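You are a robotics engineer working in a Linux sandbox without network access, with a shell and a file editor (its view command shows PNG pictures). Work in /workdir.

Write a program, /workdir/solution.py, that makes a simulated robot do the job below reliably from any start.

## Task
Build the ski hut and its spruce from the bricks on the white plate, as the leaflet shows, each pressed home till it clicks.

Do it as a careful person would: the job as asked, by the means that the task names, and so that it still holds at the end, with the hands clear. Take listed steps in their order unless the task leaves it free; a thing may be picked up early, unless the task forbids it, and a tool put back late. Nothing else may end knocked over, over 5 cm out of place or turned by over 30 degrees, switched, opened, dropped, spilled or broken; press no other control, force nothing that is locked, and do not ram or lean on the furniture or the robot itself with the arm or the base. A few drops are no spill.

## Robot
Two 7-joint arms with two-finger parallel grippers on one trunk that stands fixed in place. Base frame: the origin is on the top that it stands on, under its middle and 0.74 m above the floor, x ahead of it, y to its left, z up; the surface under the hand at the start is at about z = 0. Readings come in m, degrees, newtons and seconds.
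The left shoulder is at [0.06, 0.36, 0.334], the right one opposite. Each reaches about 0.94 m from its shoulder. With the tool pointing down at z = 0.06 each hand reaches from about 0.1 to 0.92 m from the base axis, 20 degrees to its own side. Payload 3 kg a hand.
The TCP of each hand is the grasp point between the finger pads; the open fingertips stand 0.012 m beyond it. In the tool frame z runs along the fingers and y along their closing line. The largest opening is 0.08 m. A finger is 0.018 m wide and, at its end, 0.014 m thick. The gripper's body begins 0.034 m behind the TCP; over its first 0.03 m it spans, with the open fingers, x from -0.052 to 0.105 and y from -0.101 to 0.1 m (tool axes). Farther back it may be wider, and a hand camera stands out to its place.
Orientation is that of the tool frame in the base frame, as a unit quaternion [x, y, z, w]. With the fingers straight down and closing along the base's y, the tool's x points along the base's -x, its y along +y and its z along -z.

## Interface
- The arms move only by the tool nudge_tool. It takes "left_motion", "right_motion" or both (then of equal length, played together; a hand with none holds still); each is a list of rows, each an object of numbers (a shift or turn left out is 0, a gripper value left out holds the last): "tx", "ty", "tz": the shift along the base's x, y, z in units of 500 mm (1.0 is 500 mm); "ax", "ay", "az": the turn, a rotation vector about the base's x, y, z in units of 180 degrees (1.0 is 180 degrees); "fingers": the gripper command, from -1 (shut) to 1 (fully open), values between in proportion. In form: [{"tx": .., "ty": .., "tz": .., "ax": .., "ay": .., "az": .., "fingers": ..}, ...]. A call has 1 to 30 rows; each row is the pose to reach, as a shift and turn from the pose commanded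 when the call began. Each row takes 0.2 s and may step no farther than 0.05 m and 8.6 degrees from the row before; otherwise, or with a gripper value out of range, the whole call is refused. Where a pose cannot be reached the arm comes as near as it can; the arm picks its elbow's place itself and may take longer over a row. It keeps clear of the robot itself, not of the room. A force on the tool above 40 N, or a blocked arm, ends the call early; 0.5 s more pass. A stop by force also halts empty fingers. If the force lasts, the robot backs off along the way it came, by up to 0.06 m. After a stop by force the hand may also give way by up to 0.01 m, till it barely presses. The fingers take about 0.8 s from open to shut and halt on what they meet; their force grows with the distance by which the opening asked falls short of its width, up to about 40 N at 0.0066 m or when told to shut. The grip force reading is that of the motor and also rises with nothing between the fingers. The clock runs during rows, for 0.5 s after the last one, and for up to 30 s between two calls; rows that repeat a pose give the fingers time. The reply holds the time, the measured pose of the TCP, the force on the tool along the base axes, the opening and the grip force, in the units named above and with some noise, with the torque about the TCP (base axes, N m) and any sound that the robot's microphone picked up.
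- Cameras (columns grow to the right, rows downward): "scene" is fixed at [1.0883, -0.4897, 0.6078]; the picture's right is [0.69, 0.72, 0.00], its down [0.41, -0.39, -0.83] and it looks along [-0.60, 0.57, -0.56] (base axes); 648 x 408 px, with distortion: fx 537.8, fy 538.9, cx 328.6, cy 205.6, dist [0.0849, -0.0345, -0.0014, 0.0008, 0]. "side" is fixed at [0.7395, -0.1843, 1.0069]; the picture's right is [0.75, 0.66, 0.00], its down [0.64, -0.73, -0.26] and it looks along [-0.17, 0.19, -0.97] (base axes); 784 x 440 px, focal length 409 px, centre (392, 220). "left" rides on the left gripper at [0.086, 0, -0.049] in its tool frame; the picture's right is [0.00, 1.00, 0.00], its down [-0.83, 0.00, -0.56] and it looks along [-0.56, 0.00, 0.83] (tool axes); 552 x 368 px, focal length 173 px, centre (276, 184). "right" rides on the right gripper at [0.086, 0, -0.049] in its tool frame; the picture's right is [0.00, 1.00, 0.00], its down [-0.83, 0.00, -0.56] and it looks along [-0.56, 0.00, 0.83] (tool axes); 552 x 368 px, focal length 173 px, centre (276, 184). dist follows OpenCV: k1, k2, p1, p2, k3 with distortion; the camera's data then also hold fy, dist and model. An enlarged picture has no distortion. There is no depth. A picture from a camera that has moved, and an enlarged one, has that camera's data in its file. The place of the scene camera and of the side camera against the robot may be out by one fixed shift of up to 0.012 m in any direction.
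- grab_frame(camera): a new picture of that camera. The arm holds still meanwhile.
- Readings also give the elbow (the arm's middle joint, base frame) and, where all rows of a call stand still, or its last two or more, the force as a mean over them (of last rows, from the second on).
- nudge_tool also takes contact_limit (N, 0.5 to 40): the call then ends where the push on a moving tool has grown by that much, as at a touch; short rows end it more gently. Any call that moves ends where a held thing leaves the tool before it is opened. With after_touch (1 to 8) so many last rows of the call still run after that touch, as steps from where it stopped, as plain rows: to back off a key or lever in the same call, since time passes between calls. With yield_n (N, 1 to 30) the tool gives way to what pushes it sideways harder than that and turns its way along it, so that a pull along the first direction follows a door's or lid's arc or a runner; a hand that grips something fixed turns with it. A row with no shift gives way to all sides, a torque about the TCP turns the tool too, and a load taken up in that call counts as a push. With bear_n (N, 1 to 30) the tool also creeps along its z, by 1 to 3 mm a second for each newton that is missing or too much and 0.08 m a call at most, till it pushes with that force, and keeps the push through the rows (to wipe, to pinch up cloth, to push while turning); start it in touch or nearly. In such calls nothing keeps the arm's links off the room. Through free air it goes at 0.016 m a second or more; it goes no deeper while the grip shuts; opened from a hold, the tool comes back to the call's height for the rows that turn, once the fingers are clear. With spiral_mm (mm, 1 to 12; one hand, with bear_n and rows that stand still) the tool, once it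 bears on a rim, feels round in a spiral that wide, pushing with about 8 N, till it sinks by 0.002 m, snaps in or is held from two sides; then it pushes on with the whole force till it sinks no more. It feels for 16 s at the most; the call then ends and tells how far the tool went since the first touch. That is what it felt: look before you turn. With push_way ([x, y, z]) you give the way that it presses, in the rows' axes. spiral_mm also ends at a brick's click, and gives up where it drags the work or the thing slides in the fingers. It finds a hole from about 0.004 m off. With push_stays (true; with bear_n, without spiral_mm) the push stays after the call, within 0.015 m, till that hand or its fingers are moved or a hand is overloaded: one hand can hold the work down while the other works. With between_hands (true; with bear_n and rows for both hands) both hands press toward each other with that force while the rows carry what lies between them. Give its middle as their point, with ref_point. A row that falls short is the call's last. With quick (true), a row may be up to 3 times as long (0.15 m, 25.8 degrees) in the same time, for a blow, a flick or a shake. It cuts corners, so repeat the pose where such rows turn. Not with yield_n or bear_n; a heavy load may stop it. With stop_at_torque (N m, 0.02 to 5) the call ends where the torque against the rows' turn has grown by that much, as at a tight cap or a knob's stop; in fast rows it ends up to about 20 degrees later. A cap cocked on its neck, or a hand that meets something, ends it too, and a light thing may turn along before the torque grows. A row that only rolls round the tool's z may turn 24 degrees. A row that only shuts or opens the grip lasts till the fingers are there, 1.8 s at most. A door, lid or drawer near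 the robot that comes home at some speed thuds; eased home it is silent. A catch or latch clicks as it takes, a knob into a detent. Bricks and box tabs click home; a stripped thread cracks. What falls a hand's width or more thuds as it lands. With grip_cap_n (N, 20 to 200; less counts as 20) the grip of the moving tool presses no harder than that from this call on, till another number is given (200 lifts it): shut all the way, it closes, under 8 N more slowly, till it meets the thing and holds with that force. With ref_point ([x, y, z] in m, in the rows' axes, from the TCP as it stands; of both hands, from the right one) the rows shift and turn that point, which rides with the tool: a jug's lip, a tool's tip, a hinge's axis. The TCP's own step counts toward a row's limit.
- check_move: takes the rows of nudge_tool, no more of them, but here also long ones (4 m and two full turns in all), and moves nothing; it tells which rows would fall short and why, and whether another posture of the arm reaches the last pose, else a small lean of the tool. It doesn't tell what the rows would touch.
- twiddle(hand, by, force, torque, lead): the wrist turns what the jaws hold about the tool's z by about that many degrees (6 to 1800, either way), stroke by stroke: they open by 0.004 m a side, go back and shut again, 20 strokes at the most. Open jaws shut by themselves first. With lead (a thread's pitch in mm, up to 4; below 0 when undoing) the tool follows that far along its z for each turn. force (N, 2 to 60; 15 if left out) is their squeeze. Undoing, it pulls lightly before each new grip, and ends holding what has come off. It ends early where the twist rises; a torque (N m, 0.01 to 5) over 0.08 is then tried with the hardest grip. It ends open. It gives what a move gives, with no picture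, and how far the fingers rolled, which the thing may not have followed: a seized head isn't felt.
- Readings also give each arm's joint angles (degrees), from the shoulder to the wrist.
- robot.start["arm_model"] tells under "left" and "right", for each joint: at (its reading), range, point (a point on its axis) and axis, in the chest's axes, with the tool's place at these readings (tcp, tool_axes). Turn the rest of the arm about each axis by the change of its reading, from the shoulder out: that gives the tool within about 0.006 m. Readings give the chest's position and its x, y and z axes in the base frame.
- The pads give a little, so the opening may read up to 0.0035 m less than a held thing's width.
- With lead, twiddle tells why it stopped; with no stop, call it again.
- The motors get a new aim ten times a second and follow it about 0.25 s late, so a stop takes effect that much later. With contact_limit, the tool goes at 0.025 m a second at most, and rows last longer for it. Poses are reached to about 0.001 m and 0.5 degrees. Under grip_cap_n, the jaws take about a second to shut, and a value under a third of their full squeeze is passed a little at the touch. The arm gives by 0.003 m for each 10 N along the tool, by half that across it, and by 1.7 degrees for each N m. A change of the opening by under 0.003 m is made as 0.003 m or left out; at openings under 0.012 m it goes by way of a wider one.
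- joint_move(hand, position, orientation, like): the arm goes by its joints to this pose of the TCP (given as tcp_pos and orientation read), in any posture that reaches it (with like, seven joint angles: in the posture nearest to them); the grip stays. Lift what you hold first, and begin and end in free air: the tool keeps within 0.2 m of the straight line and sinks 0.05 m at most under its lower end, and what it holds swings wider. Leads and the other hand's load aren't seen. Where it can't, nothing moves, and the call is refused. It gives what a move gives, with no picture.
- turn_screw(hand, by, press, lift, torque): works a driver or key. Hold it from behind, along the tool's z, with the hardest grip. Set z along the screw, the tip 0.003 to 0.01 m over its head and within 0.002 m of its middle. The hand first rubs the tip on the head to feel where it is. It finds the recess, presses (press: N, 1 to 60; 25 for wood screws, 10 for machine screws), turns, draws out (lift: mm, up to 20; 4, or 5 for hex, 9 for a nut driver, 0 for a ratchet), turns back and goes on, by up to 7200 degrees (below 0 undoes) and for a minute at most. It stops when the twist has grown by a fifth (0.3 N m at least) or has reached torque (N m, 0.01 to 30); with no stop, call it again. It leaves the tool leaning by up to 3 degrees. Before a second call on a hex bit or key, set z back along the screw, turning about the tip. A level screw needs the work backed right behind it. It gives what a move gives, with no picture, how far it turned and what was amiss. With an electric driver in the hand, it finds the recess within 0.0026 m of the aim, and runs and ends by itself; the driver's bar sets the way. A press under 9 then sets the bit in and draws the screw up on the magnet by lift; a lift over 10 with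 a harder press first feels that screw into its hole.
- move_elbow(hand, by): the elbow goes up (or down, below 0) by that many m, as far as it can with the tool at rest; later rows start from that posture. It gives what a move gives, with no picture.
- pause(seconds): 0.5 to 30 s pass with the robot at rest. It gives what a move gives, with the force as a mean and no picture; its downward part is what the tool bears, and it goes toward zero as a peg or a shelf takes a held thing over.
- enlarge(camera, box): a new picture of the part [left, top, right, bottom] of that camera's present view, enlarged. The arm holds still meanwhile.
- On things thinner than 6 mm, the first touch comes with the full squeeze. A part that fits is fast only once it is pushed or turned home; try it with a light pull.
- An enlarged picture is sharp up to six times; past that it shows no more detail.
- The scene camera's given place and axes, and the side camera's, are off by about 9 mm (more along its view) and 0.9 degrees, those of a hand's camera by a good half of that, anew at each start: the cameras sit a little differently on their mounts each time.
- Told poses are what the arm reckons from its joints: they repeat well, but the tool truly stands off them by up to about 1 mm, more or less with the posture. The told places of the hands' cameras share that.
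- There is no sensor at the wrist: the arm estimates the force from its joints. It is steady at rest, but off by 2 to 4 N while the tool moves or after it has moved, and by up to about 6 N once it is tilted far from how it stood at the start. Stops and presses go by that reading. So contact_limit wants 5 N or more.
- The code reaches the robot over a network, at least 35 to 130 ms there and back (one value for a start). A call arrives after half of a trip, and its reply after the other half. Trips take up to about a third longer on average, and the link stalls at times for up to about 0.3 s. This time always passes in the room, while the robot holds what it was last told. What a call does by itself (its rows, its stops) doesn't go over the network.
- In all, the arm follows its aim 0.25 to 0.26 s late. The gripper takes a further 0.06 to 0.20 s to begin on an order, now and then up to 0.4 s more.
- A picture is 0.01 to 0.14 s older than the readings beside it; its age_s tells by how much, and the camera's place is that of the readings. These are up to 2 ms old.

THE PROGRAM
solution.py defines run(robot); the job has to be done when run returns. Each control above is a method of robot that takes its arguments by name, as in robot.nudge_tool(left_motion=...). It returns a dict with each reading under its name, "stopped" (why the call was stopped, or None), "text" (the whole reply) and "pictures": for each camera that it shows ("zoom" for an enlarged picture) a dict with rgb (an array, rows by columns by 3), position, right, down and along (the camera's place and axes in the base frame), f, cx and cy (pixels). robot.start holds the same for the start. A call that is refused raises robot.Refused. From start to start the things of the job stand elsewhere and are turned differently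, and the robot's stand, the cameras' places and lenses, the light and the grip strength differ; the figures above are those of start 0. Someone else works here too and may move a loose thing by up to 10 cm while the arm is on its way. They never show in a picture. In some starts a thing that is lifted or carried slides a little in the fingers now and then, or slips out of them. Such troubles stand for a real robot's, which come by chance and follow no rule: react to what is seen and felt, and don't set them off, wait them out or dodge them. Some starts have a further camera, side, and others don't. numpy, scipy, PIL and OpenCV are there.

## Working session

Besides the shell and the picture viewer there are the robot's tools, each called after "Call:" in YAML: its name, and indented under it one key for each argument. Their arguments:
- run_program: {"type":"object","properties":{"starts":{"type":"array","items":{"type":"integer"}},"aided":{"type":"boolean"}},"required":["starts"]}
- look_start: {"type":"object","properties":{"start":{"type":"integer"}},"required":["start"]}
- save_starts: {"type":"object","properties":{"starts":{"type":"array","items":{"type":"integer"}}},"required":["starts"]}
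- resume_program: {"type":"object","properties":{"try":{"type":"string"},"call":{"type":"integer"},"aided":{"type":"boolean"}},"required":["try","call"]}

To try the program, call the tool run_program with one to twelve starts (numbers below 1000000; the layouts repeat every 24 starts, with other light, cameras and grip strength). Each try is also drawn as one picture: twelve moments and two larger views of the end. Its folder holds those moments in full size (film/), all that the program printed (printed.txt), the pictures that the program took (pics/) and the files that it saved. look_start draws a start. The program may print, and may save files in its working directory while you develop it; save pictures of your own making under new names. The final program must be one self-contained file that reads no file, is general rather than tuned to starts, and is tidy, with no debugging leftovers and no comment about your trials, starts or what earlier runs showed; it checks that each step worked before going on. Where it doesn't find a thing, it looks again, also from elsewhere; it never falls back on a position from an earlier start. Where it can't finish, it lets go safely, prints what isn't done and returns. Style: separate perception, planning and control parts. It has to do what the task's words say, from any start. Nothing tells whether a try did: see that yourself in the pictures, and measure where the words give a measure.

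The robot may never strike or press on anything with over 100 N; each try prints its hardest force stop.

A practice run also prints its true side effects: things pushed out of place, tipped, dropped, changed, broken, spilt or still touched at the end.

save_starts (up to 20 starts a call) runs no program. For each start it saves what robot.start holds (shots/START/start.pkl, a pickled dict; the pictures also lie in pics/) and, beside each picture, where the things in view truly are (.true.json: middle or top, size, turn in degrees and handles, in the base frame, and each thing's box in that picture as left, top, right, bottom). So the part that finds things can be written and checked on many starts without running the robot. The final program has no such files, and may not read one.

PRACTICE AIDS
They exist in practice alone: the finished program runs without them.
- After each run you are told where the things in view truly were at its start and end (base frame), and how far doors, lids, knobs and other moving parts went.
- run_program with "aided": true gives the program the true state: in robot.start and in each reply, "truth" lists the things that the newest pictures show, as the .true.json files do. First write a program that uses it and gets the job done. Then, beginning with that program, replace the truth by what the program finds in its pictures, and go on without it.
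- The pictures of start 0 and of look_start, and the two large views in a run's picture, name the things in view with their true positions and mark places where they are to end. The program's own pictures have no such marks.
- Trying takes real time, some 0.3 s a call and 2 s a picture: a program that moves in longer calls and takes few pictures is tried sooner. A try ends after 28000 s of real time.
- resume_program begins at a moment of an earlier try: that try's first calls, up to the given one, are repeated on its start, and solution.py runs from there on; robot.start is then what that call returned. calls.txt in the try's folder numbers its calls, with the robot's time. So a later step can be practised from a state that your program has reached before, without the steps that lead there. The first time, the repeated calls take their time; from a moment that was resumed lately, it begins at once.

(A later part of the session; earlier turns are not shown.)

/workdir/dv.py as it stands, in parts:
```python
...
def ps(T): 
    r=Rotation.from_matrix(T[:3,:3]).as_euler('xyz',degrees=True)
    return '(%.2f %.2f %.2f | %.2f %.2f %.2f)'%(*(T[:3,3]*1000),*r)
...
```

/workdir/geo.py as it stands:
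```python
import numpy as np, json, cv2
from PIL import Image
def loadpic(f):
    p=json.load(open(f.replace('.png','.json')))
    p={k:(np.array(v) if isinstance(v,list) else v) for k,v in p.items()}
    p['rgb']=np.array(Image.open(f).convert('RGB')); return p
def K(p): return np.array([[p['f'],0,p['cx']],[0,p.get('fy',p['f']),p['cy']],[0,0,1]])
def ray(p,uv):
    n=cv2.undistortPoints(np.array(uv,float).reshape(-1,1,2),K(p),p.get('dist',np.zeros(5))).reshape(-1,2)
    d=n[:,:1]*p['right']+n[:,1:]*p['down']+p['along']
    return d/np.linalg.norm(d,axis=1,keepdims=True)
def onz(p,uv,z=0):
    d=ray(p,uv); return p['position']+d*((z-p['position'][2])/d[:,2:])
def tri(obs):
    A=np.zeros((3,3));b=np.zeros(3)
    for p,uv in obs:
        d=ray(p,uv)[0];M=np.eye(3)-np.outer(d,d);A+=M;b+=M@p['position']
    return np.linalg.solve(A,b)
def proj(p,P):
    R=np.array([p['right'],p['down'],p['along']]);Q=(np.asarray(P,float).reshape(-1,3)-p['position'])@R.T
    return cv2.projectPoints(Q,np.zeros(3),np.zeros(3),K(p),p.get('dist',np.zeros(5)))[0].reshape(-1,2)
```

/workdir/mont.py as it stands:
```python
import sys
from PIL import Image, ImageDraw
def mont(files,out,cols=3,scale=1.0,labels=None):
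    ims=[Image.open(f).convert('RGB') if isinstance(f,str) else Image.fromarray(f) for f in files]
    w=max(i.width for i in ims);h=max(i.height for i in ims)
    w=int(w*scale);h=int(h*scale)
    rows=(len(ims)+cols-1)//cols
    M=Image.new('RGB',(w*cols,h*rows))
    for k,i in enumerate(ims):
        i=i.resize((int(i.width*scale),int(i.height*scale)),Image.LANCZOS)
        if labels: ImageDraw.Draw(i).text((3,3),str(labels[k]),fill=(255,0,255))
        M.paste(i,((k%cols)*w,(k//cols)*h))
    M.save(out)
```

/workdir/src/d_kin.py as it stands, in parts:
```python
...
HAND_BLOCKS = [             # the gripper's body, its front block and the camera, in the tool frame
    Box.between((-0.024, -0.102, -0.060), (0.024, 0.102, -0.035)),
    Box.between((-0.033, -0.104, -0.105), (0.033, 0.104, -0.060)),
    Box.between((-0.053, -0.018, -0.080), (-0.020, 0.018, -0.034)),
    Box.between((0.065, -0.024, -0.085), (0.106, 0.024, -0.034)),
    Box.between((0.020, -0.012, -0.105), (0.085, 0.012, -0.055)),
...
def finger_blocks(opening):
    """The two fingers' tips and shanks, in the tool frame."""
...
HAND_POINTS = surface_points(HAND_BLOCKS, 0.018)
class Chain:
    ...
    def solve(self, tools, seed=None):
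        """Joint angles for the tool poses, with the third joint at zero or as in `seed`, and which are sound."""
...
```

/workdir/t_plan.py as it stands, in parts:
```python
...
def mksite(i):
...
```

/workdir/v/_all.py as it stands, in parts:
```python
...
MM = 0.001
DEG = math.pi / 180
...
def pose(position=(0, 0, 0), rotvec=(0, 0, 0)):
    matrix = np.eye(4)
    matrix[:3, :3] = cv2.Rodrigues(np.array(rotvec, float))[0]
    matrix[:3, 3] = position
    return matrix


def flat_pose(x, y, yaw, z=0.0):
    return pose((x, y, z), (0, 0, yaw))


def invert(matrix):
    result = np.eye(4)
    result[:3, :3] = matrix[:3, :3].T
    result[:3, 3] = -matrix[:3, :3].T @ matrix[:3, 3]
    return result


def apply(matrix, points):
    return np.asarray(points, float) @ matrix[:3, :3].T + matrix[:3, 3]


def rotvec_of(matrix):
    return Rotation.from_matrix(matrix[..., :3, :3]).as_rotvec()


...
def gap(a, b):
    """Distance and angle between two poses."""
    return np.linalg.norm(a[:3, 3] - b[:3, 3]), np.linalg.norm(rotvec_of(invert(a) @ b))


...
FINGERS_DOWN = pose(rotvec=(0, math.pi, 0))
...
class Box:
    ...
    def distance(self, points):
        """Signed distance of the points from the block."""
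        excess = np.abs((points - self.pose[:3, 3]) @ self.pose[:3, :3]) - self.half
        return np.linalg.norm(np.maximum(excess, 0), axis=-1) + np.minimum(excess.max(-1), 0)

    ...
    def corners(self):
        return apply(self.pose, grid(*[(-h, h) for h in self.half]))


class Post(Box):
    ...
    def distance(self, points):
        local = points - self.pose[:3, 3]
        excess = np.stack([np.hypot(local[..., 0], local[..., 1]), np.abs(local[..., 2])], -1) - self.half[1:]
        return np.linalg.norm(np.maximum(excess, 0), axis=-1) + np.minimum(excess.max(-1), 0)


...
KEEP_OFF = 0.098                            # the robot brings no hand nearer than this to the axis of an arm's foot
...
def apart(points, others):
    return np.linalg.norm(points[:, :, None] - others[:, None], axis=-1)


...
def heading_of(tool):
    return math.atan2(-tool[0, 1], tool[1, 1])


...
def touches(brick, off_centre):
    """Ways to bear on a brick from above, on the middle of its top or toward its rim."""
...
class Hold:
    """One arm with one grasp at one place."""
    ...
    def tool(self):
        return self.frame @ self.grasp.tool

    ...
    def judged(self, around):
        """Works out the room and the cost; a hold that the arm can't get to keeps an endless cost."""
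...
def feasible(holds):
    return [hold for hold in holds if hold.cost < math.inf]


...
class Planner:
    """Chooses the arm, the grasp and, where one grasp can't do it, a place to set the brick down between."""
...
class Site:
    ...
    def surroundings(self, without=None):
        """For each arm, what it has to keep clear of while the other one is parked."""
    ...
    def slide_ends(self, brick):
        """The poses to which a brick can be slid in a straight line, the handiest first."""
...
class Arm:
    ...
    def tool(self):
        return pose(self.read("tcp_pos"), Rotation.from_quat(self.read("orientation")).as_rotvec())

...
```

```bash
cd /workdir && cat src/i_build.py src/j_run.py; cat t_plan.py dev_log.py exp_tail.py exp_common.py
```

```text
# ======================================================================================
# Control: handling one brick
# ======================================================================================

PRESS_LIMIT = 35.0          # newtons
SLIDE_FORCE = 6.0           # newtons
SUNK, HOME = 2 * MM, 1.4 * MM       # how high over its seat a brick may be seen that has taken in the studs, and one that is down
EMPTY = 0.02                # fingers that are shut further than this hold no brick


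def stray(shape, offset):
    """How far sideways, at most, the offset takes a corner of the brick's foot."""
    foot = shape.corners[shape.corners[:, 2] == 0]
    return np.linalg.norm((apply(offset, foot) - foot)[:, :2], axis=1).max()


def clear_side(seat, built):
    """The diagonal, in the plate's frame, that leads from the seat away from any bricks beside it."""
    middle, way = apply(seat.pose, (0, 0, 0.5 * PLATE_HEIGHT)), np.array([1.0, 1.0, 0.0])
    for axis in (0, 1):
        beside = middle + np.eye(3)[axis] * (np.abs(seat.pose[axis, :2]) @ seat.shape.half + 2 * MM)
        if any(other.shape.block.moved(other.pose).distance(beside) <= 0 for other in built):
            way[axis] = -1
    return way


class Handler:
    """Picks, sets down and seats bricks with the working arm."""

    def __init__(self, crew, surveyor):
        self.crew, self.site, self.surveyor = crew, crew.site, surveyor
        self.load = None        # the brick in the fingers, in the tool frame
        self.way_out = None     # the pose to draw back to while the hand is down among things
        self.clicked = set()    # the seats at which a click was heard

    @property
    def arm(self):
        return self.crew.arms[self.site.working]

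    def held(self):
        if self.arm.opening < EMPTY:
            raise Hindered(f"the {self.load} has slipped out")
        return self.load.moved(self.arm.tool)

    def let_go(self, slack):
        self.arm.set_fingers(min(WIDEST, self.arm.opening + slack))
        self.load = None

    def draw_back(self):
        way_out, self.way_out = self.way_out, None
        if way_out is not None:
            self.arm.go(way_out)

    def carry_over(self, put):
        """Carries the brick to over its place, high enough to be clear of whatever may stand there now."""
        over = raised(put.entry, max(0, self.site.safe_height() - put.entry[2, 3]))
        self.crew.travel(self.arm, over, load=self.load)

    # ---- on the table

    def find_again(self, brick):
        """Looks at a loose brick from close by and gives it as it lies now."""
        site, middle = self.site, brick.bulk.pose[:3, 3]
        seen = identify(self.arm.look_at(middle, 0.06), middle, site.assembly())
        site.loose = [other for other in site.loose if gap(other.pose, brick.pose)[0] > 0.02]
        if seen:
            site.note(seen)
        if not seen or not seen.like(brick):
            raise Hindered(f"the {brick} isn't where it was")
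        return seen

    def reach_for(self, brick, take):
        """Brings the hand half way down to the brick, making sure on the way that it lies as planned."""
        arm, site = self.crew.use(take.side), self.site
        self.crew.travel(arm, take.entry, take.grasp.opening(PICK_SLACK))
        self.surveyor.scan(arm, near=brick.pose[:3, 3])
        brick = self.find_again(brick)
        frame = min(brick.shape.alike(brick.pose), key=lambda frame: gap(frame, take.frame)[1])
        if np.any(np.greater(gap(frame, take.frame), (0.012, 12 * DEG))):
            raise Hindered(f"the {brick} has been moved")
        take.frame = frame
        if take.judged(site.surroundings(without=brick)).room < -SQUEEZE:
            raise Hindered(f"there is no room round the {brick}")
        self.way_out = take.entry
        arm.go(shifted(take.tool, 0.55 * (take.entry - take.tool)[:3, 3]))
        fit = refine(arm.look_at(brick.bulk.pose[:3, 3], 0.05), alone(brick), take.frame, site.assembly())
        site.loose.remove(brick)
        if fit.quality < PASSABLE or gap(fit.pose, take.frame)[0] > 2.5 * MM:
            raise Hindered(f"the {brick} has been moved")

    def pick(self, brick, take):
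        self.reach_for(brick, take)
        arm = self.arm
        arm.go(take.tool, contact_limit=9)
        arm.set_fingers(0)
        if arm.opening < EMPTY:
            raise Hindered(f"the fingers have missed the {brick}")
        self.load = Brick(brick.shape, brick.colour, invert(arm.tool) @ take.frame)
        self.load.pose[1, 3] = 0
        self.draw_back()

    def slide(self, brick, take, put):
        """Draws a brick over the table under the ends of the shut fingers."""
        self.reach_for(brick, take)
        arm, shift = self.arm, (put.frame - take.frame)[:3, 3] * (1, 1, 0)
        arm.set_fingers(0)
        arm.go(raised(take.tool, 3 * MM), contact_limit=9)
        arm.press(3 * MM, SLIDE_FORCE, ease=False)
        start, rows, self.way_out = arm.tool, math.ceil(np.linalg.norm(shift) / (8 * MM)), None
        try:
            arm.follow([shifted(start, shift * (k + 1) / rows) for k in range(rows)])
        finally:
            arm.send([((0, 0, 0.015), (0, 0, 0))], PICK_SLACK)
        arm.go(put.entry)
        self.find_again(Brick(brick.shape, brick.colour, shifted(take.frame, shift)))

    def lower(self, depth):
        """Goes straight down by `depth` at most; tells whether the brick or the hand has touched before."""
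        rows = math.ceil(depth / (6 * MM))
        return bool(self.arm.send([((0, 0, -depth * (k + 1) / rows), (0, 0, 0)) for k in range(rows)], contact_limit=7)["stopped"])

    def set_down(self, put):
        """Leaves the held brick on the table; the hand feels its way down in case something has come to lie there."""
        arm = self.arm
        self.carry_over(put)
        self.way_out = arm.tool
        arm.follow([put.entry, raised(put.tool, 0.012)], contact_limit=9)
        self.lower(0.012)
        brick, self.way_out = self.held(), put.entry
        self.let_go(PICK_SLACK)
        self.draw_back()
        self.find_again(brick)

    # ---- on the plate

    def sight_plate(self, view, screens=()):
        site = self.site
        fit = locate(view, site.model(), site.plate, 5 * MM, 1.5 * DEG, screens)
        if not is_sound(view, site.model(), fit, screens):
            site.plate_in_doubt = True
            raise Hindered("the plate isn't where it was")
        site.plate = levelled(fit.pose, fit.pose[2, 3])

    def sight(self, seat, radius=0.055):
        """Measures the held brick and the plate in one picture; gives the brick's pose in its seat's frame."""
        site, arm = self.site, self.arm
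        view = arm.look_at((self.held().bulk.pose[:3, 3] + apply(site.plate, seat.pose[:3, 3])) / 2, radius)
        fit = locate_held(view, arm.tool, self.load, site.assembly())
        if fit.quality < PASSABLE:
            raise Hindered(f"the {self.load} has moved in the fingers")
        self.load.pose = invert(arm.tool) @ fit.pose
        self.sight_plate(view, [self.held()])
        return invert(site.plate @ seat.pose) @ fit.pose

    def aim(self, seat, height, aside=0.0):
        """The tool's pose that has the held brick so high over its seat and so far off its neighbours."""
        shift = clear_side(seat, self.site.built) * aside + (0, 0, height)
        return self.site.plate @ shifted(seat.pose, shift) @ invert(self.load.pose)

    def align(self, seat, height):
        """Corrects and looks till the held brick hangs squarely over its seat; gives its height there."""
        for share, tolerance in ((1, 0.45), (0.5, 0.45), (0.5, 0.5), (0.5, 0.55), (0.5, 0.6), (0.5, 0.7)):
            target = self.aim(seat, height)
            self.arm.settle(target, (self.aim(seat, height + 3 * MM, 1.2 * MM) - target)[:3, 3], share)
            offset = self.sight(seat)
            if stray(seat.shape, offset) < tolerance * MM and abs(offset[2, 3] - height) < 1 * MM:
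                break
        return offset[2, 3]

    def least_hover(self, seat, slack):
        """How far over its seat the brick, as it is held now, must be let go for the hand to keep clear."""
        around = self.site.surroundings()[self.arm.side]
        for height in (0, *np.arange(STUD_HEIGHT + 2 * MM, BRICK_HEIGHT, 0.5 * MM)):
            if around.allows([self.aim(seat, height)], self.arm.opening + slack, spare=0.2 * MM if height else -0.6 * MM):
                return height
        raise Hindered(f"the {self.load} isn't held so that it can go to its seat")

    def place(self, seat, put):
        """Brings the held brick to its seat and presses it home."""
        arm = self.arm
        self.clicked.discard(seat)
        self.carry_over(put)
        self.sight(seat, 0.06 + 0.6 * gap(arm.tool, put.tool)[0])
        height = self.least_hover(seat, RELEASE_SLACK) or STUD_HEIGHT + 2 * MM
        arm.go(self.aim(seat, BRICK_HEIGHT + STUD_HEIGHT + 4 * MM, 2 * MM))
        self.way_out = raised(arm.tool, 0.01)
        arm.go(self.aim(seat, height + 3 * MM, 2 * MM), contact_limit=9)
        pressed = False
        try:
            self.sight(seat)
            hover = self.least_hover(seat, RELEASE_SLACK)
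            hanging = self.align(seat, hover or STUD_HEIGHT + 2 * MM)
            pressed = not hover
            if pressed:
                self.press_held(seat, hanging)
        except Hindered as trouble:
            if not pressed and arm.opening > EMPTY:
                raise
            print(f"The {seat} is left on its seat: {trouble}.")
        self.let_go(RELEASE_SLACK)
        self.way_out = raised(arm.tool, SEAT_RISE)
        self.draw_back()
        self.press_home(seat)

    def press(self, seat, free, drag):
        clicks = self.crew.link.clicks
        self.arm.press(free, PRESS_LIMIT, drag)
        if self.crew.link.clicks > clicks:
            self.clicked.add(seat)

    def press_held(self, seat, hanging):
        """Presses the held brick down; while it only stands on the studs, lines it up anew and tries again."""
        for attempt in range(3):
            if attempt:
                hanging = self.align(seat, STUD_HEIGHT + 2 * MM)
            self.press(seat, hanging - STUD_HEIGHT, np.zeros(3) if attempt else None)
            if seat in self.clicked or self.sight(seat)[2, 3] < SUNK:
                return

    def sight_resting(self, seat):
        """Measures a brick that was let go over its seat; gives its pose in the seat's frame."""
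        site = self.site
        view = self.arm.look_at(apply(site.plate, seat.bulk.pose[:3, 3]), 0.06)
        guess = site.plate @ raised(seat.pose, 0.8 * STUD_HEIGHT)
        fit = locate(view, alone(seat), guess, 5 * MM, 6 * DEG, site.assembly(), RESTING, depths=(0, STUD_HEIGHT))
        self.sight_plate(view, [Brick(seat.shape, seat.colour, fit.pose)])
        offset = invert(site.plate @ seat.pose) @ fit.pose
        if fit.quality < PASSABLE or stray(seat.shape, offset) > 7 * MM:
            raise Hindered(f"the {seat} isn't over its seat")
        return offset

    def press_home(self, seat):
        """Presses on a brick that rests over its seat till it has clicked and is seen to be down."""
        for attempt in range(7):
            offset = self.sight_resting(seat)
            if seat in self.clicked and offset[2, 3] < HOME:
                self.site.built.append(seat)
                return
            self.press_from_above(seat, offset, attempt)
        raise Hindered(f"the {seat} hasn't clicked home")

    def pressing_pose(self, point):
        """A pose of the hand, as upright as the place allows, with the end of the shut fingers on the point."""
        around, heading = self.site.surroundings()[self.arm.side], heading_of(self.arm.tool)
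        for tilt, turn in itertools.product(TILTS, np.array([0, 30, -30, 90, -90, 180]) * DEG):
            tool = touching_pose(point, heading + turn, tilt)
            if around.allows([tool, *around.swing(raised(tool, 0.02), self.arm.tool)], 0):
                return tool
        raise Hindered("the hand can't get at the brick to press it")

    def press_from_above(self, seat, offset, attempt):
        """Presses on the brick with the shut fingers, drawing it into line as they touch it."""
        site, arm, drag = self.site, self.arm, None
        home, spot = site.plate @ seat.pose, seat.shape.studs.mean(0)
        if attempt or stray(seat.shape, offset) > 0.8 * MM:
            drag = np.append((1.3 + 0.3 * attempt) * (apply(home, spot) - apply(home @ offset, spot))[:2], -yaw_of(offset))
        tool = self.pressing_pose(apply(home @ offset, spot) + (0, 0, STUD_HEIGHT + 2 * MM))
        arm.follow(site.surroundings()[arm.side].swing(arm.tool, raised(tool, 0.014)), 0)
        arm.set_fingers(0)
        self.way_out = raised(tool, 0.025)
        arm.go(tool)
        self.press(seat, 2 * MM, drag)
        self.draw_back()
        arm.set_fingers(0.04)


# ======================================================================================
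# Control: the job, step by step
# ======================================================================================

MOST_SETBACKS = 10          # for one brick


class Builder:
    def __init__(self, robot):
        self.crew = Crew(robot)
        self.site, self.surveyor, self.planner = self.crew.site, Surveyor(self.crew), Planner(self.crew.site)
        self.handler = Handler(self.crew, self.surveyor)

    def build(self):
        self.crew.get_ready()
        self.surveyor.survey()
        self.site.plate = min(BASE.alike(self.site.plate), key=self.planner.trouble_with)
        self.go_on()

    def go_on(self):
        for seats in STEPS.values():
            while any(seat not in self.site.built for seat in seats):
                self.fill_one([seat for seat in seats if seat not in self.site.built])

    def fill_one(self, seats):
        """Gets a brick onto one of these seats, whatever goes wrong on the way."""
        unsure = False
        for _ in range(MOST_SETBACKS):
            try:
                if unsure:
                    self.recover()
                unsure = False
                if not any(seat in self.site.built for seat in seats):
                    self.advance(seats)
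            except Hindered as trouble:
                print(f"Setback: {trouble}.")
                unsure = True
            if not unsure and any(seat in self.site.built for seat in seats):
                self.planner.failures.clear()
                return
        raise Hindered(f"the {seats[0]} can't be brought home")

    def advance(self, seats):
        """Carries out the next transfer."""
        transfer = self.planner.next_transfer(seats)
        if transfer is None:
            raise Hindered(f"no way is found to bring the {seats[0]} to its place")
        hold = transfer.take
        try:
            if hold.grasp.width:
                self.handler.pick(transfer.brick, hold)
                hold = transfer.put
                self.handler.place(transfer.seat, hold) if transfer.seat else self.handler.set_down(hold)
            else:
                self.handler.slide(transfer.brick, hold, transfer.put)
        except Hindered:
            self.planner.failures.append(hold)
            raise

    def recover(self):
        """Draws the hand back, frees it and looks the site over again."""
        self.free_hand()
        self.surveyor.review()

    def free_hand(self):
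        handler, site = self.handler, self.site
        if site.working is None:
            return
        arm = handler.arm
        if handler.load:
            arm.set_fingers(0)
        if arm.opening < EMPTY:
            handler.load = None
        handler.draw_back()
        if handler.load:
            put = self.planner.way_to_set_down(arm.side, arm.tool, handler.load)
            if put is None:
                raise Hindered(f"there is no spot to leave the {handler.load}")
            self.planner.failures.append(put)
            handler.set_down(put)

    def leave_load(self):
        """The last resort for a brick that is still held: it is lowered onto what is below and let go."""
        handler = self.handler
        if handler.load:
            handler.way_out = handler.arm.tool
            any(handler.lower(0.1) for _ in range(5))
            handler.let_go(PICK_SLACK)
            handler.draw_back()

    def wind_up(self):
        """Lets go of any brick, takes the hands away and reports what is left undone."""
        for step in (self.free_hand, self.free_hand, self.leave_load, self.crew.park):
            try:
                step()
            except Hindered as trouble:
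                print(f"While winding up: {trouble}.")
        undone = ", ".join(map(str, self.site.open_seats()))
        print(f"Not built in: {undone}." if undone else "The hut and the spruce are built; every brick has clicked home.")


def run(robot):
    builder = Builder(robot)
    try:
        builder.build()
    except Hindered as trouble:
        print(f"The job is given up: {trouble}.")
    builder.wind_up()
from dv import *
import sys
rooms=pickle.load(open('v/rooms.pkl','rb'))
def parse(name):
    col=name.split()[0]
    sh=BASE if 'base' in name else LONG if 'four' in name else SLOPE if 'slop' in name else ROUND if 'round' in name else FLAT if 'plate' in name else SQUARE
    return sh,col
def mksite(i):
    s=tr.start(i);site=Site({h:Chain(s['arm_model'][h],chest_pose(s)) for h in ('left','right')})
    for t in tr.truth(i):
        sh,col=parse(t['name']);P=flat_pose(*t['centre'][:2],t['yaw']*DEG)
        if sh is BASE: site.plate=P
        else: site.loose.append(Brick(sh,col,P));site.ground.append(P[:2,3])
    foot,bins=rooms[i]
    if i not in (6,20): foot=flat_pose(0.523,0.236,0);bins=[(flat_pose(1.01,0.34,0,0.0575),np.array([0.113,0.077,0.0575]))]
    site.furniture=leaflet_blocks(foot)+[Box(p,h) for p,h in bins]
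    site.ground+=[c.shoulder[:2] for c in site.chains.values()]+list(apply(foot,[(-.2,0,0),(.2,0,0)])[:,:2])
    return site
def sim(i):
    site=mksite(i);pl=Planner(site);out=[];t0=time.time();site.working='right'
    tb=[pl.trouble_with(p) for p in BASE.alike(site.plate)];site.plate=BASE.alike(site.plate)[int(np.argmin(tb))]
    for n,seats in STEPS.items():
        todo=list(seats)
        while todo:
            if not any(b.like(s) for b in site.loose for s in todo):
                sp=site.free_spots();site.loose.append(Brick(todo[0].shape,todo[0].colour,flat_pose(*sp[len(sp)//2],0)))
            T=pl.next_transfer(todo) if len(out)<40 else None
            if T is None:
                out.append(f'[{n}:NONE {[len(pl.seat_holds(s,site)) for s in todo]} {[(int(b.pose[0,3]*1e3),int(b.pose[1,3]*1e3),round(yaw_of(b.pose)/DEG)) for b in site.loose if b.like(todo[0])]}]');site.built+=todo
                for s in todo: site.loose.remove(next(b for b in site.loose if b.like(s))) if any(b.like(s) for b in site.loose) else 0
                break
            h=T.take.side;g=T.take.grasp;site.working=h
            tilt=round(math.degrees(math.acos(min(1,-g.tool[2,2]))))
            out.append(f"{n if T.seat else 'r'}{h[0].upper()}{tilt or ''}{'s' if g.hover else ''}{'D(%d,%d)'%(T.take.room*1e3,gap(T.take.frame,T.put.frame)[0]*1e3) if not g.width else ''}{'w' if g.width>.05 else ''}")
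            if T.seat: site.loose.remove(T.brick);site.built.append(T.seat);todo.remove(T.seat)
            else: T.brick.pose=T.put.frame
    print(i,np.round(tb).astype(int),' '.join(out),round(time.time()-t0),flush=True)
if __name__=='__main__':
    for a in sys.argv[1:]: sim(int(a))
# ---- development logging (not part of the final program)
import pickle,time,traceback
LOG={'views':[],'fits':[],'notes':[]};T0=time.time();CUR={}
def ps(T):
    r=Rotation.from_matrix(T[:3,:3]).as_euler('xyz',degrees=True)
    return '(%.2f %.2f %.2f | %.2f %.2f %.2f)'%(*(T[:3,3]*1000),*r)
def say(*a):
    LOG['notes'].append('%6.1f v%d '%(CUR['link'].reading['time_s'] if 'link' in CUR else 0,len(LOG['views'])-1)+' '.join(str(x) for x in a))
_view0=Arm._view
def _view1(self,picture):
    v=_view0(self,picture);v.index=len(LOG['views']);CUR['link']=self.link
    LOG['views'].append(dict(side=self.side,jpg=cv2.imencode('.jpg',v.rgb,[1,97,cv2.IMWRITE_JPEG_SAMPLING_FACTOR,cv2.IMWRITE_JPEG_SAMPLING_FACTOR_444])[1],camera=v.camera.copy(),told=camera_pose(picture),focal=v.focal,centre=v.centre,tool=self.tool,opening=self.opening,t=self.link.reading['time_s'],truth=self.link.reading.get('truth')))
    return v
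Arm._view=_view1
def mdl(m): return [(b.shape.name,b.colour,b.pose.copy()) if isinstance(b,Brick) else ('box',b.half,b.pose) for b in m]
_locate0=locate
def locate(view,model,guess,*a,**k):
    f=_locate0(view,model,guess,*a,**k)
    LOG['fits'].append(dict(view=view.index,model=mdl(model),guess=guess.copy(),pose=f.pose.copy(),q=f.quality,screens=mdl(a[2]) if len(a)>2 else []))
    say('locate',model[0],len(model),ps(f.pose),'q %.2f (%.2f %.2f)'%(f.quality,f.share(f.wire.on_stud),f.share(~f.wire.on_stud)));return f
_identify0=identify
def identify(view,spot,*a,**k):
    t=time.process_time();b=_identify0(view,spot,*a,**k);q=0
    LOG['fits'].append(dict(view=view.index,spot=spot.copy(),model=mdl([Brick(b.shape,b.colour,np.eye(4))]) if b else None,pose=b.pose.copy() if b else None,q=q))
    say('identify',np.round(spot[:2],3),b,ps(b.pose) if b else '','cpu %.1f'%(time.process_time()-t));return b
_cal0=calibrate
def calibrate(s,p):
    r=_cal0(s,p);say('calibrate',len(s),ps(r[0]),ps(r[1]),'misfit %.2f'%(r[2]*1000));return r
_fl0=find_leaflet
def find_leaflet(v):
    r=_fl0(v);say('leaflet',ps(r));return r
_fb0=find_bins
def find_bins(*a):
    r=_fb0(*a);say('bins',[(ps(b.pose),np.round(b.half,3).tolist()) for b in r]);return r
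_tr0=Crew.travel
def _tr1(self,arm,target,*a,**k):
    CUR['link']=self.link;CUR['site']=self.site
    try: return _tr0(self,arm,target,*a,**k)
    finally: say('travel',arm.side,np.round(target[:3,3],3),round(heading_of(target)/DEG),'q',np.round(arm.read('joint angles')).astype(int).tolist(),'want',np.round(arm.chain.solve(target)[0][0]/DEG).astype(int).tolist())
Crew.travel=_tr1
def finish():
    s=CUR.get('site')
    if s: LOG['site']=dict(plate=s.plate,loose=mdl(s.loose),furniture=mdl(s.furniture),built=[SEATS.index(b) for b in s.built])
    pickle.dump(LOG,open('log.pkl','wb'));open('notes.txt','w').write('\n'.join(LOG['notes'])+'\n')
    print('real %.0f s, cpu %.0f s, %d views'%(time.time()-T0,time.process_time(),len(LOG['views'])))
_lh0=locate_held
def locate_held(view,tool,load,screens):
    t=time.process_time();f=_lh0(view,tool,load,screens)
    LOG['fits'].append(dict(view=view.index,model=mdl(alone(load)),pose=f.pose.copy(),q=f.quality,screens=mdl(screens)))
    say('  held',load,ps(invert(tool)@f.pose),'q %.2f'%f.quality);return f
_sl0=Handler.sight
def _sl1(self,*a):
    o=_sl0(self,*a);say('    off seat',ps(o));return o
Handler.sight=_sl1
_call0=Link.call
def _call1(self,control,**a):
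    CUR['link']=self
    try: r=_call0(self,control,**a)
    finally: CUR['calls']=CUR.get('calls',0)+1
    CUR['text']=r['text']
    heard=[l for l in r['text'].split('\n') if 'heard' in l]
    if r.get('stopped') or heard: say('!!',control,r.get('stopped'),heard)
    if r.get('truth'):
        LOG.setdefault('truth',[]).append((r.get('time_s') or self.reading['time_s'],CUR['calls'],[(t['name'],t.get('centre'),t.get('yaw'),t.get('tilt')) for t in r['truth']]))
    return r
Link.call=_call1
_adv0=Builder.advance
def _adv1(self,seats):
    s=self.site;CUR['site']=s
    LOG.setdefault('states',[]).append(dict(call=CUR.get('calls',0),plate=s.plate.copy(),loose=mdl(s.loose),furniture=mdl(s.furniture),built=[SEATS.index(b) for b in s.built],ground=[np.array(g) for g in s.ground],working=s.working,arms={k:(a.correction.copy(),a.mount.copy()) for k,a in self.crew.arms.items()}))
    say('STATE',len(LOG['states'])-1,'call',CUR.get('calls',0))
    return _adv0(self,seats)
Builder.advance=_adv1
_hi0=Hindered.__init__
def _hi1(self,*a):
    _hi0(self,*a);say('HINDERED',*a)
Hindered.__init__=_hi1
_nt0=Planner.next_transfer
def _nt1(self,seats):
    t=time.process_time();T=_nt0(self,seats)
    if T:
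        g=T.take.grasp
        say('PLAN',T.brick,np.round(T.brick.pose[:2,3],3),T.take.side,'seat %s'%SEATS.index(T.seat) if T.seat else 'relay to %s'%np.round(T.put.frame[:2,3],2),'grasp',ps(g.tool),'hover' if g.hover else '','' if g.width else 'SLIDE','room %.0f %.0f'%(T.take.room*1e3,T.put.room*1e3),'cpu %.1f'%(time.process_time()-t))
    return T
Planner.next_transfer=_nt1
_sf0=Arm.set_fingers
def _sf1(self,o):
    _sf0(self,o);say('fingers',round(o,4),self.opening,self.read('grasp_force'),ps(self.tool))
Arm.set_fingers=_sf1
_pr0=Arm.press
def _pr1(self,free,limit,drag=None,**k):
    s=self.tool;F=[];send=self.send
    def spy(*a,**k):
        r=send(*a,**k);F.append('%.1f/%.0f'%((self.tool[2,3]-s[2,3])*1e3,self.read('wrist_force')[2]));return r
    self.send=spy
    try: _pr0(self,free,limit,drag,**k)
    finally: del self.send;say('press',None if drag is None else np.round(drag*(1e3,1e3,1/DEG),1),' '.join(F))
Arm.press=_pr1
_lhv0=Handler.least_hover
def _lhv1(self,*a):
    h=_lhv0(self,*a)
    if h: say('hover %.1f'%(h*1e3))
    return h
Handler.least_hover=_lhv1
_sr0=Handler.sight_resting
def _sr1(self,seat):
    o=_sr0(self,seat);say('rests',seat,ps(o));return o
Handler.sight_resting=_sr1
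_wr0=Arm.within_reach
def _wr1(self,poses,opening):
    r=_wr0(self,poses,opening)
    if len(r)<len(poses): say('SHORT',len(r),len(poses),np.round(self.read('joint angles')).astype(int).tolist(),CUR['text'][:200])
    return r
Arm.within_reach=_wr1
STATE=None
MOST_SETBACKS=6
def run(robot):
    if STATE:
        import base64
        st=pickle.loads(base64.b64decode(STATE));SH={s.name:s for s in (BASE,)+SHAPES}
        unm=lambda m:[Box(p,c) if n=='box' else Brick(SH[n],c,p) for n,c,p in m]
        class R:
            def __getattr__(s,n): return getattr(robot,n)
        r=R();r.start=dict(robot.start);r.start['pictures']={k:robot.grab_frame(camera=k)['pictures'][k] for k in ('left','right')}
        b=Builder(r);s=b.site;s.plate=st['plate'];s.loose=unm(st['loose']);s.furniture=unm(st['furniture']);s.built=[SEATS[k] for k in st['built']];s.ground=st['ground'];s.working=st['working']
        for k,(c,m) in st['arms'].items(): b.crew.arms[k].correction=c;b.crew.arms[k].mount=m
        CUR['calls']=st['call']+2;CUR['site']=s;job=b.go_on
    else:
        b=Builder(robot);job=b.build
    try: job()
    except Hindered as t: print('GIVEN UP',t)
    except Exception: print(traceback.format_exc()[-500:])
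    try: b.wind_up()
    except Exception: print(traceback.format_exc()[-500:])
    finish()
def parse(name):
    sh=BASE if 'base' in name else LONG if 'four' in name else SLOPE if 'slop' in name else ROUND if 'round' in name else FLAT if 'plate' in name else SQUARE
    return sh,name.split()[0]
def true_site(robot):
    crew=Crew(robot);CUR['link']=crew.link;site=crew.site
    for t in robot.start['truth']:
        sh,col=parse(t['name']);P=flat_pose(*t['centre'][:2],t['yaw']*DEG)
        if sh is BASE: site.plate=P
        else: site.note(Brick(sh,col,P))
    site.furniture=leaflet_blocks(flat_pose(0.523,0.236,0))
    crew.get_ready();return crew
def truth_near(crew,arm,p):
    arm.look();T=crew.link.reading['truth'];t=min(T,key=lambda t:math.dist(t['centre'][:2],p[:2]));return t
```

```bash
cd /workdir && cat dv.py ed.py dev.py | head -120; cat > t_dbg.py <<'EOF'
from t_plan import *
for i,xy in ((15,(0.179,0.314)),(20,(0.055,-0.236)),(12,(0.192,0.303)),(5,(0.213,0.281))):
    site=mksite(i);pl=Planner(site);site.working='right'
    b=min(site.loose,key=lambda b:math.dist(b.pose[:2,3],xy))
    print(i,b,ps(b.pose),[np.round(c.shoulder,3) for c in site.chains.values()])
    around=site.surroundings(without=b)
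    for oc in (0,0.6):
        H=[Hold(side,t,b.pose).judged(around) for t in touches(b,oc) for side in around]
        H.sort(key=lambda h:-h.room)
        print('  oc',oc,[(h.side,round(h.room*1e3,1),round(heading_of(h.tool)/DEG),round(h.grasp.cost*100)) for h in H[:6]], 'feasible',len(feasible(H)))
    print('  ends',len(site.slide_ends(b)))
EOF
python t_dbg.py
```

```text
from dev import *
import geo,tr,glob,time,pickle,json
from mont import mont
from PIL import Image
def over(view,fits,scale=2):
    im=cv2.resize(view.rgb,None,fx=scale,fy=scale,interpolation=cv2.INTER_CUBIC)
    for f in fits:
        px,_=f.wire.draw(f.pose,view)
        for (u,v),s in zip(px,f.support):
            cv2.circle(im,(int(((u+.5)*scale-.5)*8),int(((v+.5)*scale-.5)*8)),8,(0,255,255) if s>0.5 else (255,0,255),-1,cv2.LINE_AA,3)
    return im
def ps(T): 
    r=Rotation.from_matrix(T[:3,:3]).as_euler('xyz',degrees=True)
    return '(%.2f %.2f %.2f | %.2f %.2f %.2f)'%(*(T[:3,3]*1000),*r)
def lastrun(): return sorted(glob.glob('/workdir/runs/*'))[-1]
SH={s.name:s for s in (BASE,)+SHAPES}
def unm(m): return [Box(p,c) if n=='box' else Brick(SH[n],c,p) for n,c,p in m]
class Log:
    def __init__(s,run):
        if not run.startswith(('runs','/')): run=sorted(glob.glob(f'/workdir/runs/{run}*'))[0]
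        s.d=pickle.load(open(run+'/log.pkl','rb'));s.views=s.d['views'];s.fits=s.d['fits'];s.site=s.d.get('site')
    def view(s,k):
        e=s.views[k];v=View(cv2.imdecode(e['jpg'],1),e['camera'],e['focal'],e['centre'],[b.moved(e['tool']) for b in finger_blocks(e['opening'])+HAND_BLOCKS[:1]]);v.index=k;return v
    def overlay(s,k,scale=1.5):
        v=s.view(k);fs=[]
        for f in s.fits:
            if f['view']==k and f['pose'] is not None:
                w=Wire.of(unm(f['model']),f['pose'],v,unm(f.get('screens',[])));fs.append(Fit(f['pose'],w,support_of(v,w,f['pose'])))
        return over(v,fs,scale)
def drawbox(im,v,b,c=(255,0,255),s=1,o=(0,0)):
    P=b.corners()
    for a in range(8):
        for k in (1,2,4):
            if not a&k:
                L=np.linspace(P[a],P[a|k],20);L=L[(L-v.eye)@v.camera[:3,2]>0.02]
                if len(L)>1: cv2.polylines(im,[np.rint((v.project(L)+.5-o)*s-.5).clip(-5000,5000).astype(np.int32)],False,c,1,cv2.LINE_AA)
import re
def sub(f,a,b,n=1):
    f=f if '.' in f else next(g for g in __import__('glob').glob('/workdir/src/'+f+'*'))
    s=open(f).read();assert a in s,(f,a);open(f,'w').write(s.replace(a,b,n))
def between(f,a,b,new):
    f=f if '.' in f else next(g for g in __import__('glob').glob('/workdir/src/'+f+'*'))
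    s=open(f).read();i=s.index(a);j=s.index(b,i) if b else len(s);open(f,'w').write(s[:i]+new+s[j:])
import glob,os
_src=''.join(open(f).read() for f in sorted(glob.glob('/workdir/src/*.py')))
open('/workdir/v/_all.py','w').write(_src)
exec(compile(_src,'/workdir/v/_all.py','exec'))
np.set_printoptions(precision=4,suppress=True,linewidth=170)
15 green slope (179.00 314.00 0.00 | 0.00 0.00 25.00) [array([0.06 , 0.36 , 0.334]), array([ 0.06 , -0.36 ,  0.334])]
  oc 0 [('right', np.float64(-9.5), -60, 55), ('right', np.float64(-15.9), -15, 42), ('right', np.float64(-15.9), -30, 42), ('right', np.float64(-16.5), -60, 42), ('right', np.float64(-17.7), -45, 42), ('right', np.float64(-18.0), -30, 55)] feasible 0
  oc 0.6 [('left', np.float64(-12.1), -60, 55), ('right', np.float64(-12.1), -60, 55), ('right', np.float64(-13.4), -15, 42), ('right', np.float64(-14.0), -60, 42), ('right', np.float64(-14.1), -30, 42), ('left', np.float64(-15.6), -45, 55)] feasible 0
  ends 81
20 brown 2x4 (55.00 -236.00 0.00 | 0.00 0.00 -26.00) [array([0.06 , 0.36 , 0.334]), array([ 0.06 , -0.36 ,  0.334])]
  oc 0 [('right', np.float64(-1.2), 90, 55), ('right', np.float64(-3.5), 75, 55), ('right', np.float64(-5.3), 60, 55), ('left', np.float64(-5.3), 45, 55), ('left', np.float64(-6.6), -75, 25), ('left', np.float64(-10.2), 30, 55)] feasible 0
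  oc 0.6 [('left', np.float64(1.5), -75, 25), ('right', np.float64(-4.1), 60, 55), ('left', np.float64(-4.3), 30, 55), ('left', np.float64(-5.1), 45, 55), ('left', np.float64(-6.1), -135, 25), ('right', np.float64(-10.1), 90, 55)] feasible 1
  ends 40
12 red slope (192.00 303.00 0.00 | 0.00 0.00 -121.00) [array([0.06 , 0.36 , 0.334]), array([ 0.06 , -0.36 ,  0.334])]
  oc 0 [('right', np.float64(-17.9), -60, 42), ('right', np.float64(-18.1), -45, 55), ('right', np.float64(-18.4), -45, 42), ('left', np.float64(-18.5), -60, 55), ('right', np.float64(-18.5), -60, 55), ('left', np.float64(-18.7), -45, 55)] feasible 0
  oc 0.6 [('left', np.float64(-16.5), -45, 55), ('right', np.float64(-16.5), -45, 55), ('right', np.float64(-17.6), -60, 42), ('right', np.float64(-18.0), -45, 42), ('right', np.float64(-18.4), -15, 25), ('right', np.float64(-18.4), 165, 25)] feasible 0
  ends 95
5 green slope (213.00 281.00 0.00 | 0.00 0.00 50.00) [array([0.06 , 0.36 , 0.334]), array([ 0.06 , -0.36 ,  0.334])]
  oc 0 [('right', np.float64(-6.7), 0, 25), ('right', np.float64(-11.4), 15, 25), ('right', np.float64(-11.6), -15, 25), ('right', np.float64(-11.6), 90, 25), ('left', np.float64(-12.8), -75, 55), ('right', np.float64(-13.4), -120, 55)] feasible 0
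  oc 0.6 [('right', np.float64(-1.3), 0, 25), ('right', np.float64(-6.7), 15, 25), ('left', np.float64(-9.8), -75, 55), ('right', np.float64(-10.8), -120, 55), ('right', np.float64(-11.4), 90, 25), ('right', np.float64(-12.2), -120, 42)] feasible 0
  ends 98
```

```bash
cd /workdir && cat > t_dbg.py <<'EOF'
from t_plan import *
def terms(self,tools,joints,opening):
    chain, fingers = self.chain, finger_blocks(opening)
    tips = np.concatenate([block.corners() for block in fingers])
    body, tips = (np.einsum("nab,kb->nka", tools[:, :3, :3], p) + tools[:, None, :3, 3] for p in (HAND_POINTS, tips))
    hand, balls = np.concatenate([body, tips], 1), chain.balls(joints)
    moving, own = chain.ball_link >= 2, chain.ball_link <= 1
    R={'table':body[...,2].min()-5*MM}
    for k,block in enumerate(self.blocks):
        R['h%d'%k]=block.distance(hand).min() - 7 * MM
        R['b%d'%k]=(block.distance(balls[:, moving]) - chain.ball_radius[moving]).min() - 5 * MM
    centres, radii, axes = self.other_arm
    R['own']=(apart(hand[:, ::5], balls[:, own]) - chain.ball_radius[own]).min() - 20 * MM
    R['oh']=(apart(hand[:, ::5], centres[None]) - radii).min() - 22 * MM
    R['ob']=(apart(balls, centres[None]) - radii - chain.ball_radius[:, None]).min() - 12 * MM
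    R['axis']=apart(body[..., :2], axes[None]).min() - KEEP_OFF
    pts=np.concatenate([apply(invert(t),self.crowns) for t in tools])
    R['hb']=min(b.distance(pts).min() for b in HAND_BLOCKS)-5*MM
    R['fb']=min(b.distance(pts).min() for b in fingers)-.6*MM
    return sorted(((round(v*1e3),k) for k,v in R.items()))[:4]
if __name__=='__main__':
  for i,xy in ((15,(0.179,0.314)),(12,(0.192,0.303)),(5,(0.213,0.281))):
    site=mksite(i);pl=Planner(site);site.working='right'
    b=min(site.loose,key=lambda b:math.dist(b.pose[:2,3],xy))
    print(i,b,ps(b.pose),[(str(o),np.round(o.pose[:2,3],2).tolist()) for o in site.loose if 0<gap(o.pose,b.pose)[0]<.15])
    around=site.surroundings(without=b)
    out=[]
    for t in touches(b,0):
        for side in around:
            h=Hold(side,t,b.pose);tools=np.array([h.tool,h.entry]);ch=around[side].chain
            q,s=ch.solve(tools);T=terms(around[side],tools,q,0.014)
            tl=np.minimum(q-ch.low,ch.high-q).min(0)
            out.append((T[0][0],side,round(heading_of(h.tool)/DEG),round(rotvec_of(flat_pose(0,0,-heading_of(h.tool))@h.tool@invert(FINGERS_DOWN))[1]/DEG),s.all(),round(tl.min()/DEG),int(tl.argmin())+1,T))
    out.sort(key=lambda o:-o[0])
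    for o in out[:14]: print('  ',*o)
    print('  sound:')
    for o in [o for o in out if o[4]][:5]: print('  ',*o)
EOF
python t_dbg.py; python - <<'EOF'
import sys;sys.path.insert(0,'/workdir')
from t_plan import *
s=mksite(0);c=s.chains['left'];print(c.low/DEG,c.high/DEG)
EOF
```

```text
15 green slope (179.00 314.00 0.00 | 0.00 0.00 25.00) []
   -12 left -75 55 False -2 4 [(-12, 'axis'), (7, 'h13'), (9, 'table'), (20, 'h5')]
   -12 right -75 55 False -124 7 [(-12, 'axis'), (7, 'h13'), (9, 'table'), (20, 'b2')]
   -13 left 150 -25 False -13 4 [(-13, 'axis'), (4, 'h13'), (7, 'b7'), (12, 'h6')]
   -13 left -60 55 True 8 4 [(-13, 'axis'), (-9, 'h13'), (9, 'table'), (17, 'b13')]
   -13 right -60 55 True 54 5 [(-13, 'axis'), (-9, 'h13'), (9, 'table'), (19, 'h7')]
   -14 left 165 -25 False -13 4 [(-14, 'axis'), (-7, 'h13'), (8, 'b7'), (11, 'h6')]
   -18 left -45 55 True 9 4 [(-18, 'h13'), (-16, 'b13'), (-10, 'axis'), (7, 'h14')]
   -18 right -45 55 True 53 2 [(-18, 'h13'), (-10, 'axis'), (7, 'h14'), (9, 'table')]
   -18 right -30 55 True 49 2 [(-18, 'h13'), (-15, 'h14'), (-5, 'axis'), (0, 'b13')]
   -20 left 135 -25 False -15 4 [(-20, 'b7'), (-17, 'axis'), (0, 'h13'), (8, 'h6')]
   -24 left -75 42 False -10 4 [(-24, 'axis'), (0, 'b7'), (8, 'h7'), (10, 'h13')]
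   -24 right -75 42 False -100 7 [(-24, 'axis'), (-23, 'ob'), (5, 'b2'), (8, 'h7')]
   -27 right -15 55 True 44 2 [(-27, 'b13'), (-23, 'h14'), (-12, 'h13'), (-5, 'axis')]
   -28 left -90 55 False -6 4 [(-28, 'axis'), (-3, 'h6'), (4, 'h7'), (9, 'b7')]
  sound:
   -13 left -60 55 True 8 4 [(-13, 'axis'), (-9, 'h13'), (9, 'table'), (17, 'b13')]
   -13 right -60 55 True 54 5 [(-13, 'axis'), (-9, 'h13'), (9, 'table'), (19, 'h7')]
   -18 left -45 55 True 9 4 [(-18, 'h13'), (-16, 'b13'), (-10, 'axis'), (7, 'h14')]
   -18 right -45 55 True 53 2 [(-18, 'h13'), (-10, 'axis'), (7, 'h14'), (9, 'table')]
   -18 right -30 55 True 49 2 [(-18, 'h13'), (-15, 'h14'), (-5, 'axis'), (0, 'b13')]
12 red slope (192.00 303.00 0.00 | 0.00 0.00 -121.00) []
   -13 left 150 -25 False -9 4 [(-13, 'h13'), (-4, 'h14'), (8, 'axis'), (19, 'table')]
   -13 left -75 42 False -8 4 [(-13, 'h13'), (-6, 'axis'), (11, 'h14'), (14, 'b7')]
   -13 right -75 42 False -99 7 [(-13, 'h13'), (-6, 'axis'), (-4, 'ob'), (11, 'h14')]
   -14 left -75 55 False -4 4 [(-14, 'h13'), (7, 'axis'), (9, 'table'), (16, 'h14')]
   -14 right -75 55 False -122 7 [(-14, 'h13'), (7, 'axis'), (9, 'table'), (16, 'h14')]
   -16 left 135 -25 False -12 4 [(-16, 'h13'), (-9, 'h14'), (-4, 'b7'), (6, 'axis')]
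   -17 left 120 -25 False -15 7 [(-17, 'h13'), (-10, 'b7'), (3, 'h14'), (4, 'axis')]
   -18 left 165 -25 False -9 4 [(-18, 'h13'), (5, 'b13'), (10, 'axis'), (14, 'h14')]
   -18 left 180 -25 False -9 4 [(-18, 'h13'), (-6, 'b13'), (-5, 'h14'), (6, 'axis')]
   -18 left -60 42 False 2 4 [(-18, 'h13'), (-9, 'axis'), (3, 'h14'), (13, 'b13')]
   -18 right -60 42 True 55 2 [(-18, 'h13'), (-9, 'axis'), (3, 'h14'), (13, 'ob')]
   -18 left -60 55 True 11 4 [(-18, 'h13'), (3, 'h14'), (8, 'b13'), (9, 'table')]
   -18 right -60 55 True 54 2 [(-18, 'h13'), (3, 'h14'), (9, 'table'), (10, 'axis')]
   -18 left -45 42 False 3 4 [(-18, 'h13'), (-14, 'b13'), (-13, 'axis'), (-9, 'h14')]
  sound:
   -18 right -60 42 True 55 2 [(-18, 'h13'), (-9, 'axis'), (3, 'h14'), (13, 'ob')]
   -18 left -60 55 True 11 4 [(-18, 'h13'), (3, 'h14'), (8, 'b13'), (9, 'table')]
   -18 right -60 55 True 54 2 [(-18, 'h13'), (3, 'h14'), (9, 'table'), (10, 'axis')]
   -18 right -45 42 True 53 2 [(-18, 'h13'), (-13, 'axis'), (-9, 'h14'), (18, 'b13')]
   -18 right -45 55 True 52 2 [(-18, 'h13'), (-8, 'h14'), (9, 'b13'), (9, 'table')]
5 green slope (213.00 281.00 0.00 | 0.00 0.00 50.00) [('green slope', [0.25, 0.17])]
   9 left -90 55 False 1 4 [(9, 'h13'), (9, 'table'), (12, 'hb'), (16, 'axis')]
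   9 right -90 55 False -136 7 [(9, 'h13'), (9, 'table'), (12, 'hb'), (16, 'axis')]
   0 left -90 42 False -5 4 [(0, 'h13'), (5, 'axis'), (23, 'table'), (24, 'hb')]
   0 right -90 42 False -116 7 [(0, 'h13'), (5, 'axis'), (18, 'b2'), (20, 'ob')]
   -9 left -105 55 False -6 4 [(-9, 'axis'), (9, 'table'), (16, 'h6'), (17, 'hb')]
   -9 right -105 55 False -16 6 [(-9, 'axis'), (9, 'table'), (16, 'h6'), (17, 'b2')]
   -10 right 0 25 True 52 2 [(-10, 'axis'), (-4, 'ob'), (8, 'b13'), (9, 'h13')]
   -10 left 90 -25 False -29 7 [(-10, 'axis'), (-9, 'h13'), (-4, 'b7'), (7, 'hb')]
   -10 left -90 25 False -11 4 [(-10, 'axis'), (-9, 'h13'), (-4, 'b7'), (15, 'h6')]
   -11 right 15 25 True 50 2 [(-11, 'ob'), (-4, 'b13'), (5, 'axis'), (9, 'h13')]
   -11 left 105 -25 False -22 7 [(-11, 'h13'), (-4, 'hb'), (8, 'b7'), (14, 'axis')]
   -11 left -75 25 False -9 4 [(-11, 'h13'), (5, 'axis'), (8, 'b7'), (20, 'h14')]
   -12 right 90 -25 True 37 6 [(-12, 'ob'), (-10, 'axis'), (-9, 'h13'), (7, 'hb')]
   -12 right -90 25 False -35 7 [(-12, 'ob'), (-10, 'axis'), (-9, 'h13'), (10, 'b2')]
  sound:
   -10 right 0 25 True 52 2 [(-10, 'axis'), (-4, 'ob'), (8, 'b13'), (9, 'h13')]
   -11 right 15 25 True 50 2 [(-11, 'ob'), (-4, 'b13'), (5, 'axis'), (9, 'h13')]
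   -12 right 90 -25 True 37 6 [(-12, 'ob'), (-10, 'axis'), (-9, 'h13'), (7, 'hb')]
   -13 left -75 42 True 5 4 [(-13, 'h13'), (19, 'axis'), (22, 'hb'), (23, 'table')]
   -13 left -75 55 True 14 4 [(-13, 'h13'), (7, 'hb'), (9, 'table'), (36, 'axis')]
[-164.  -99. -164.    6. -164.  -33. -209.] [164.  99. 164. 174. 164. 179. 119.]
```

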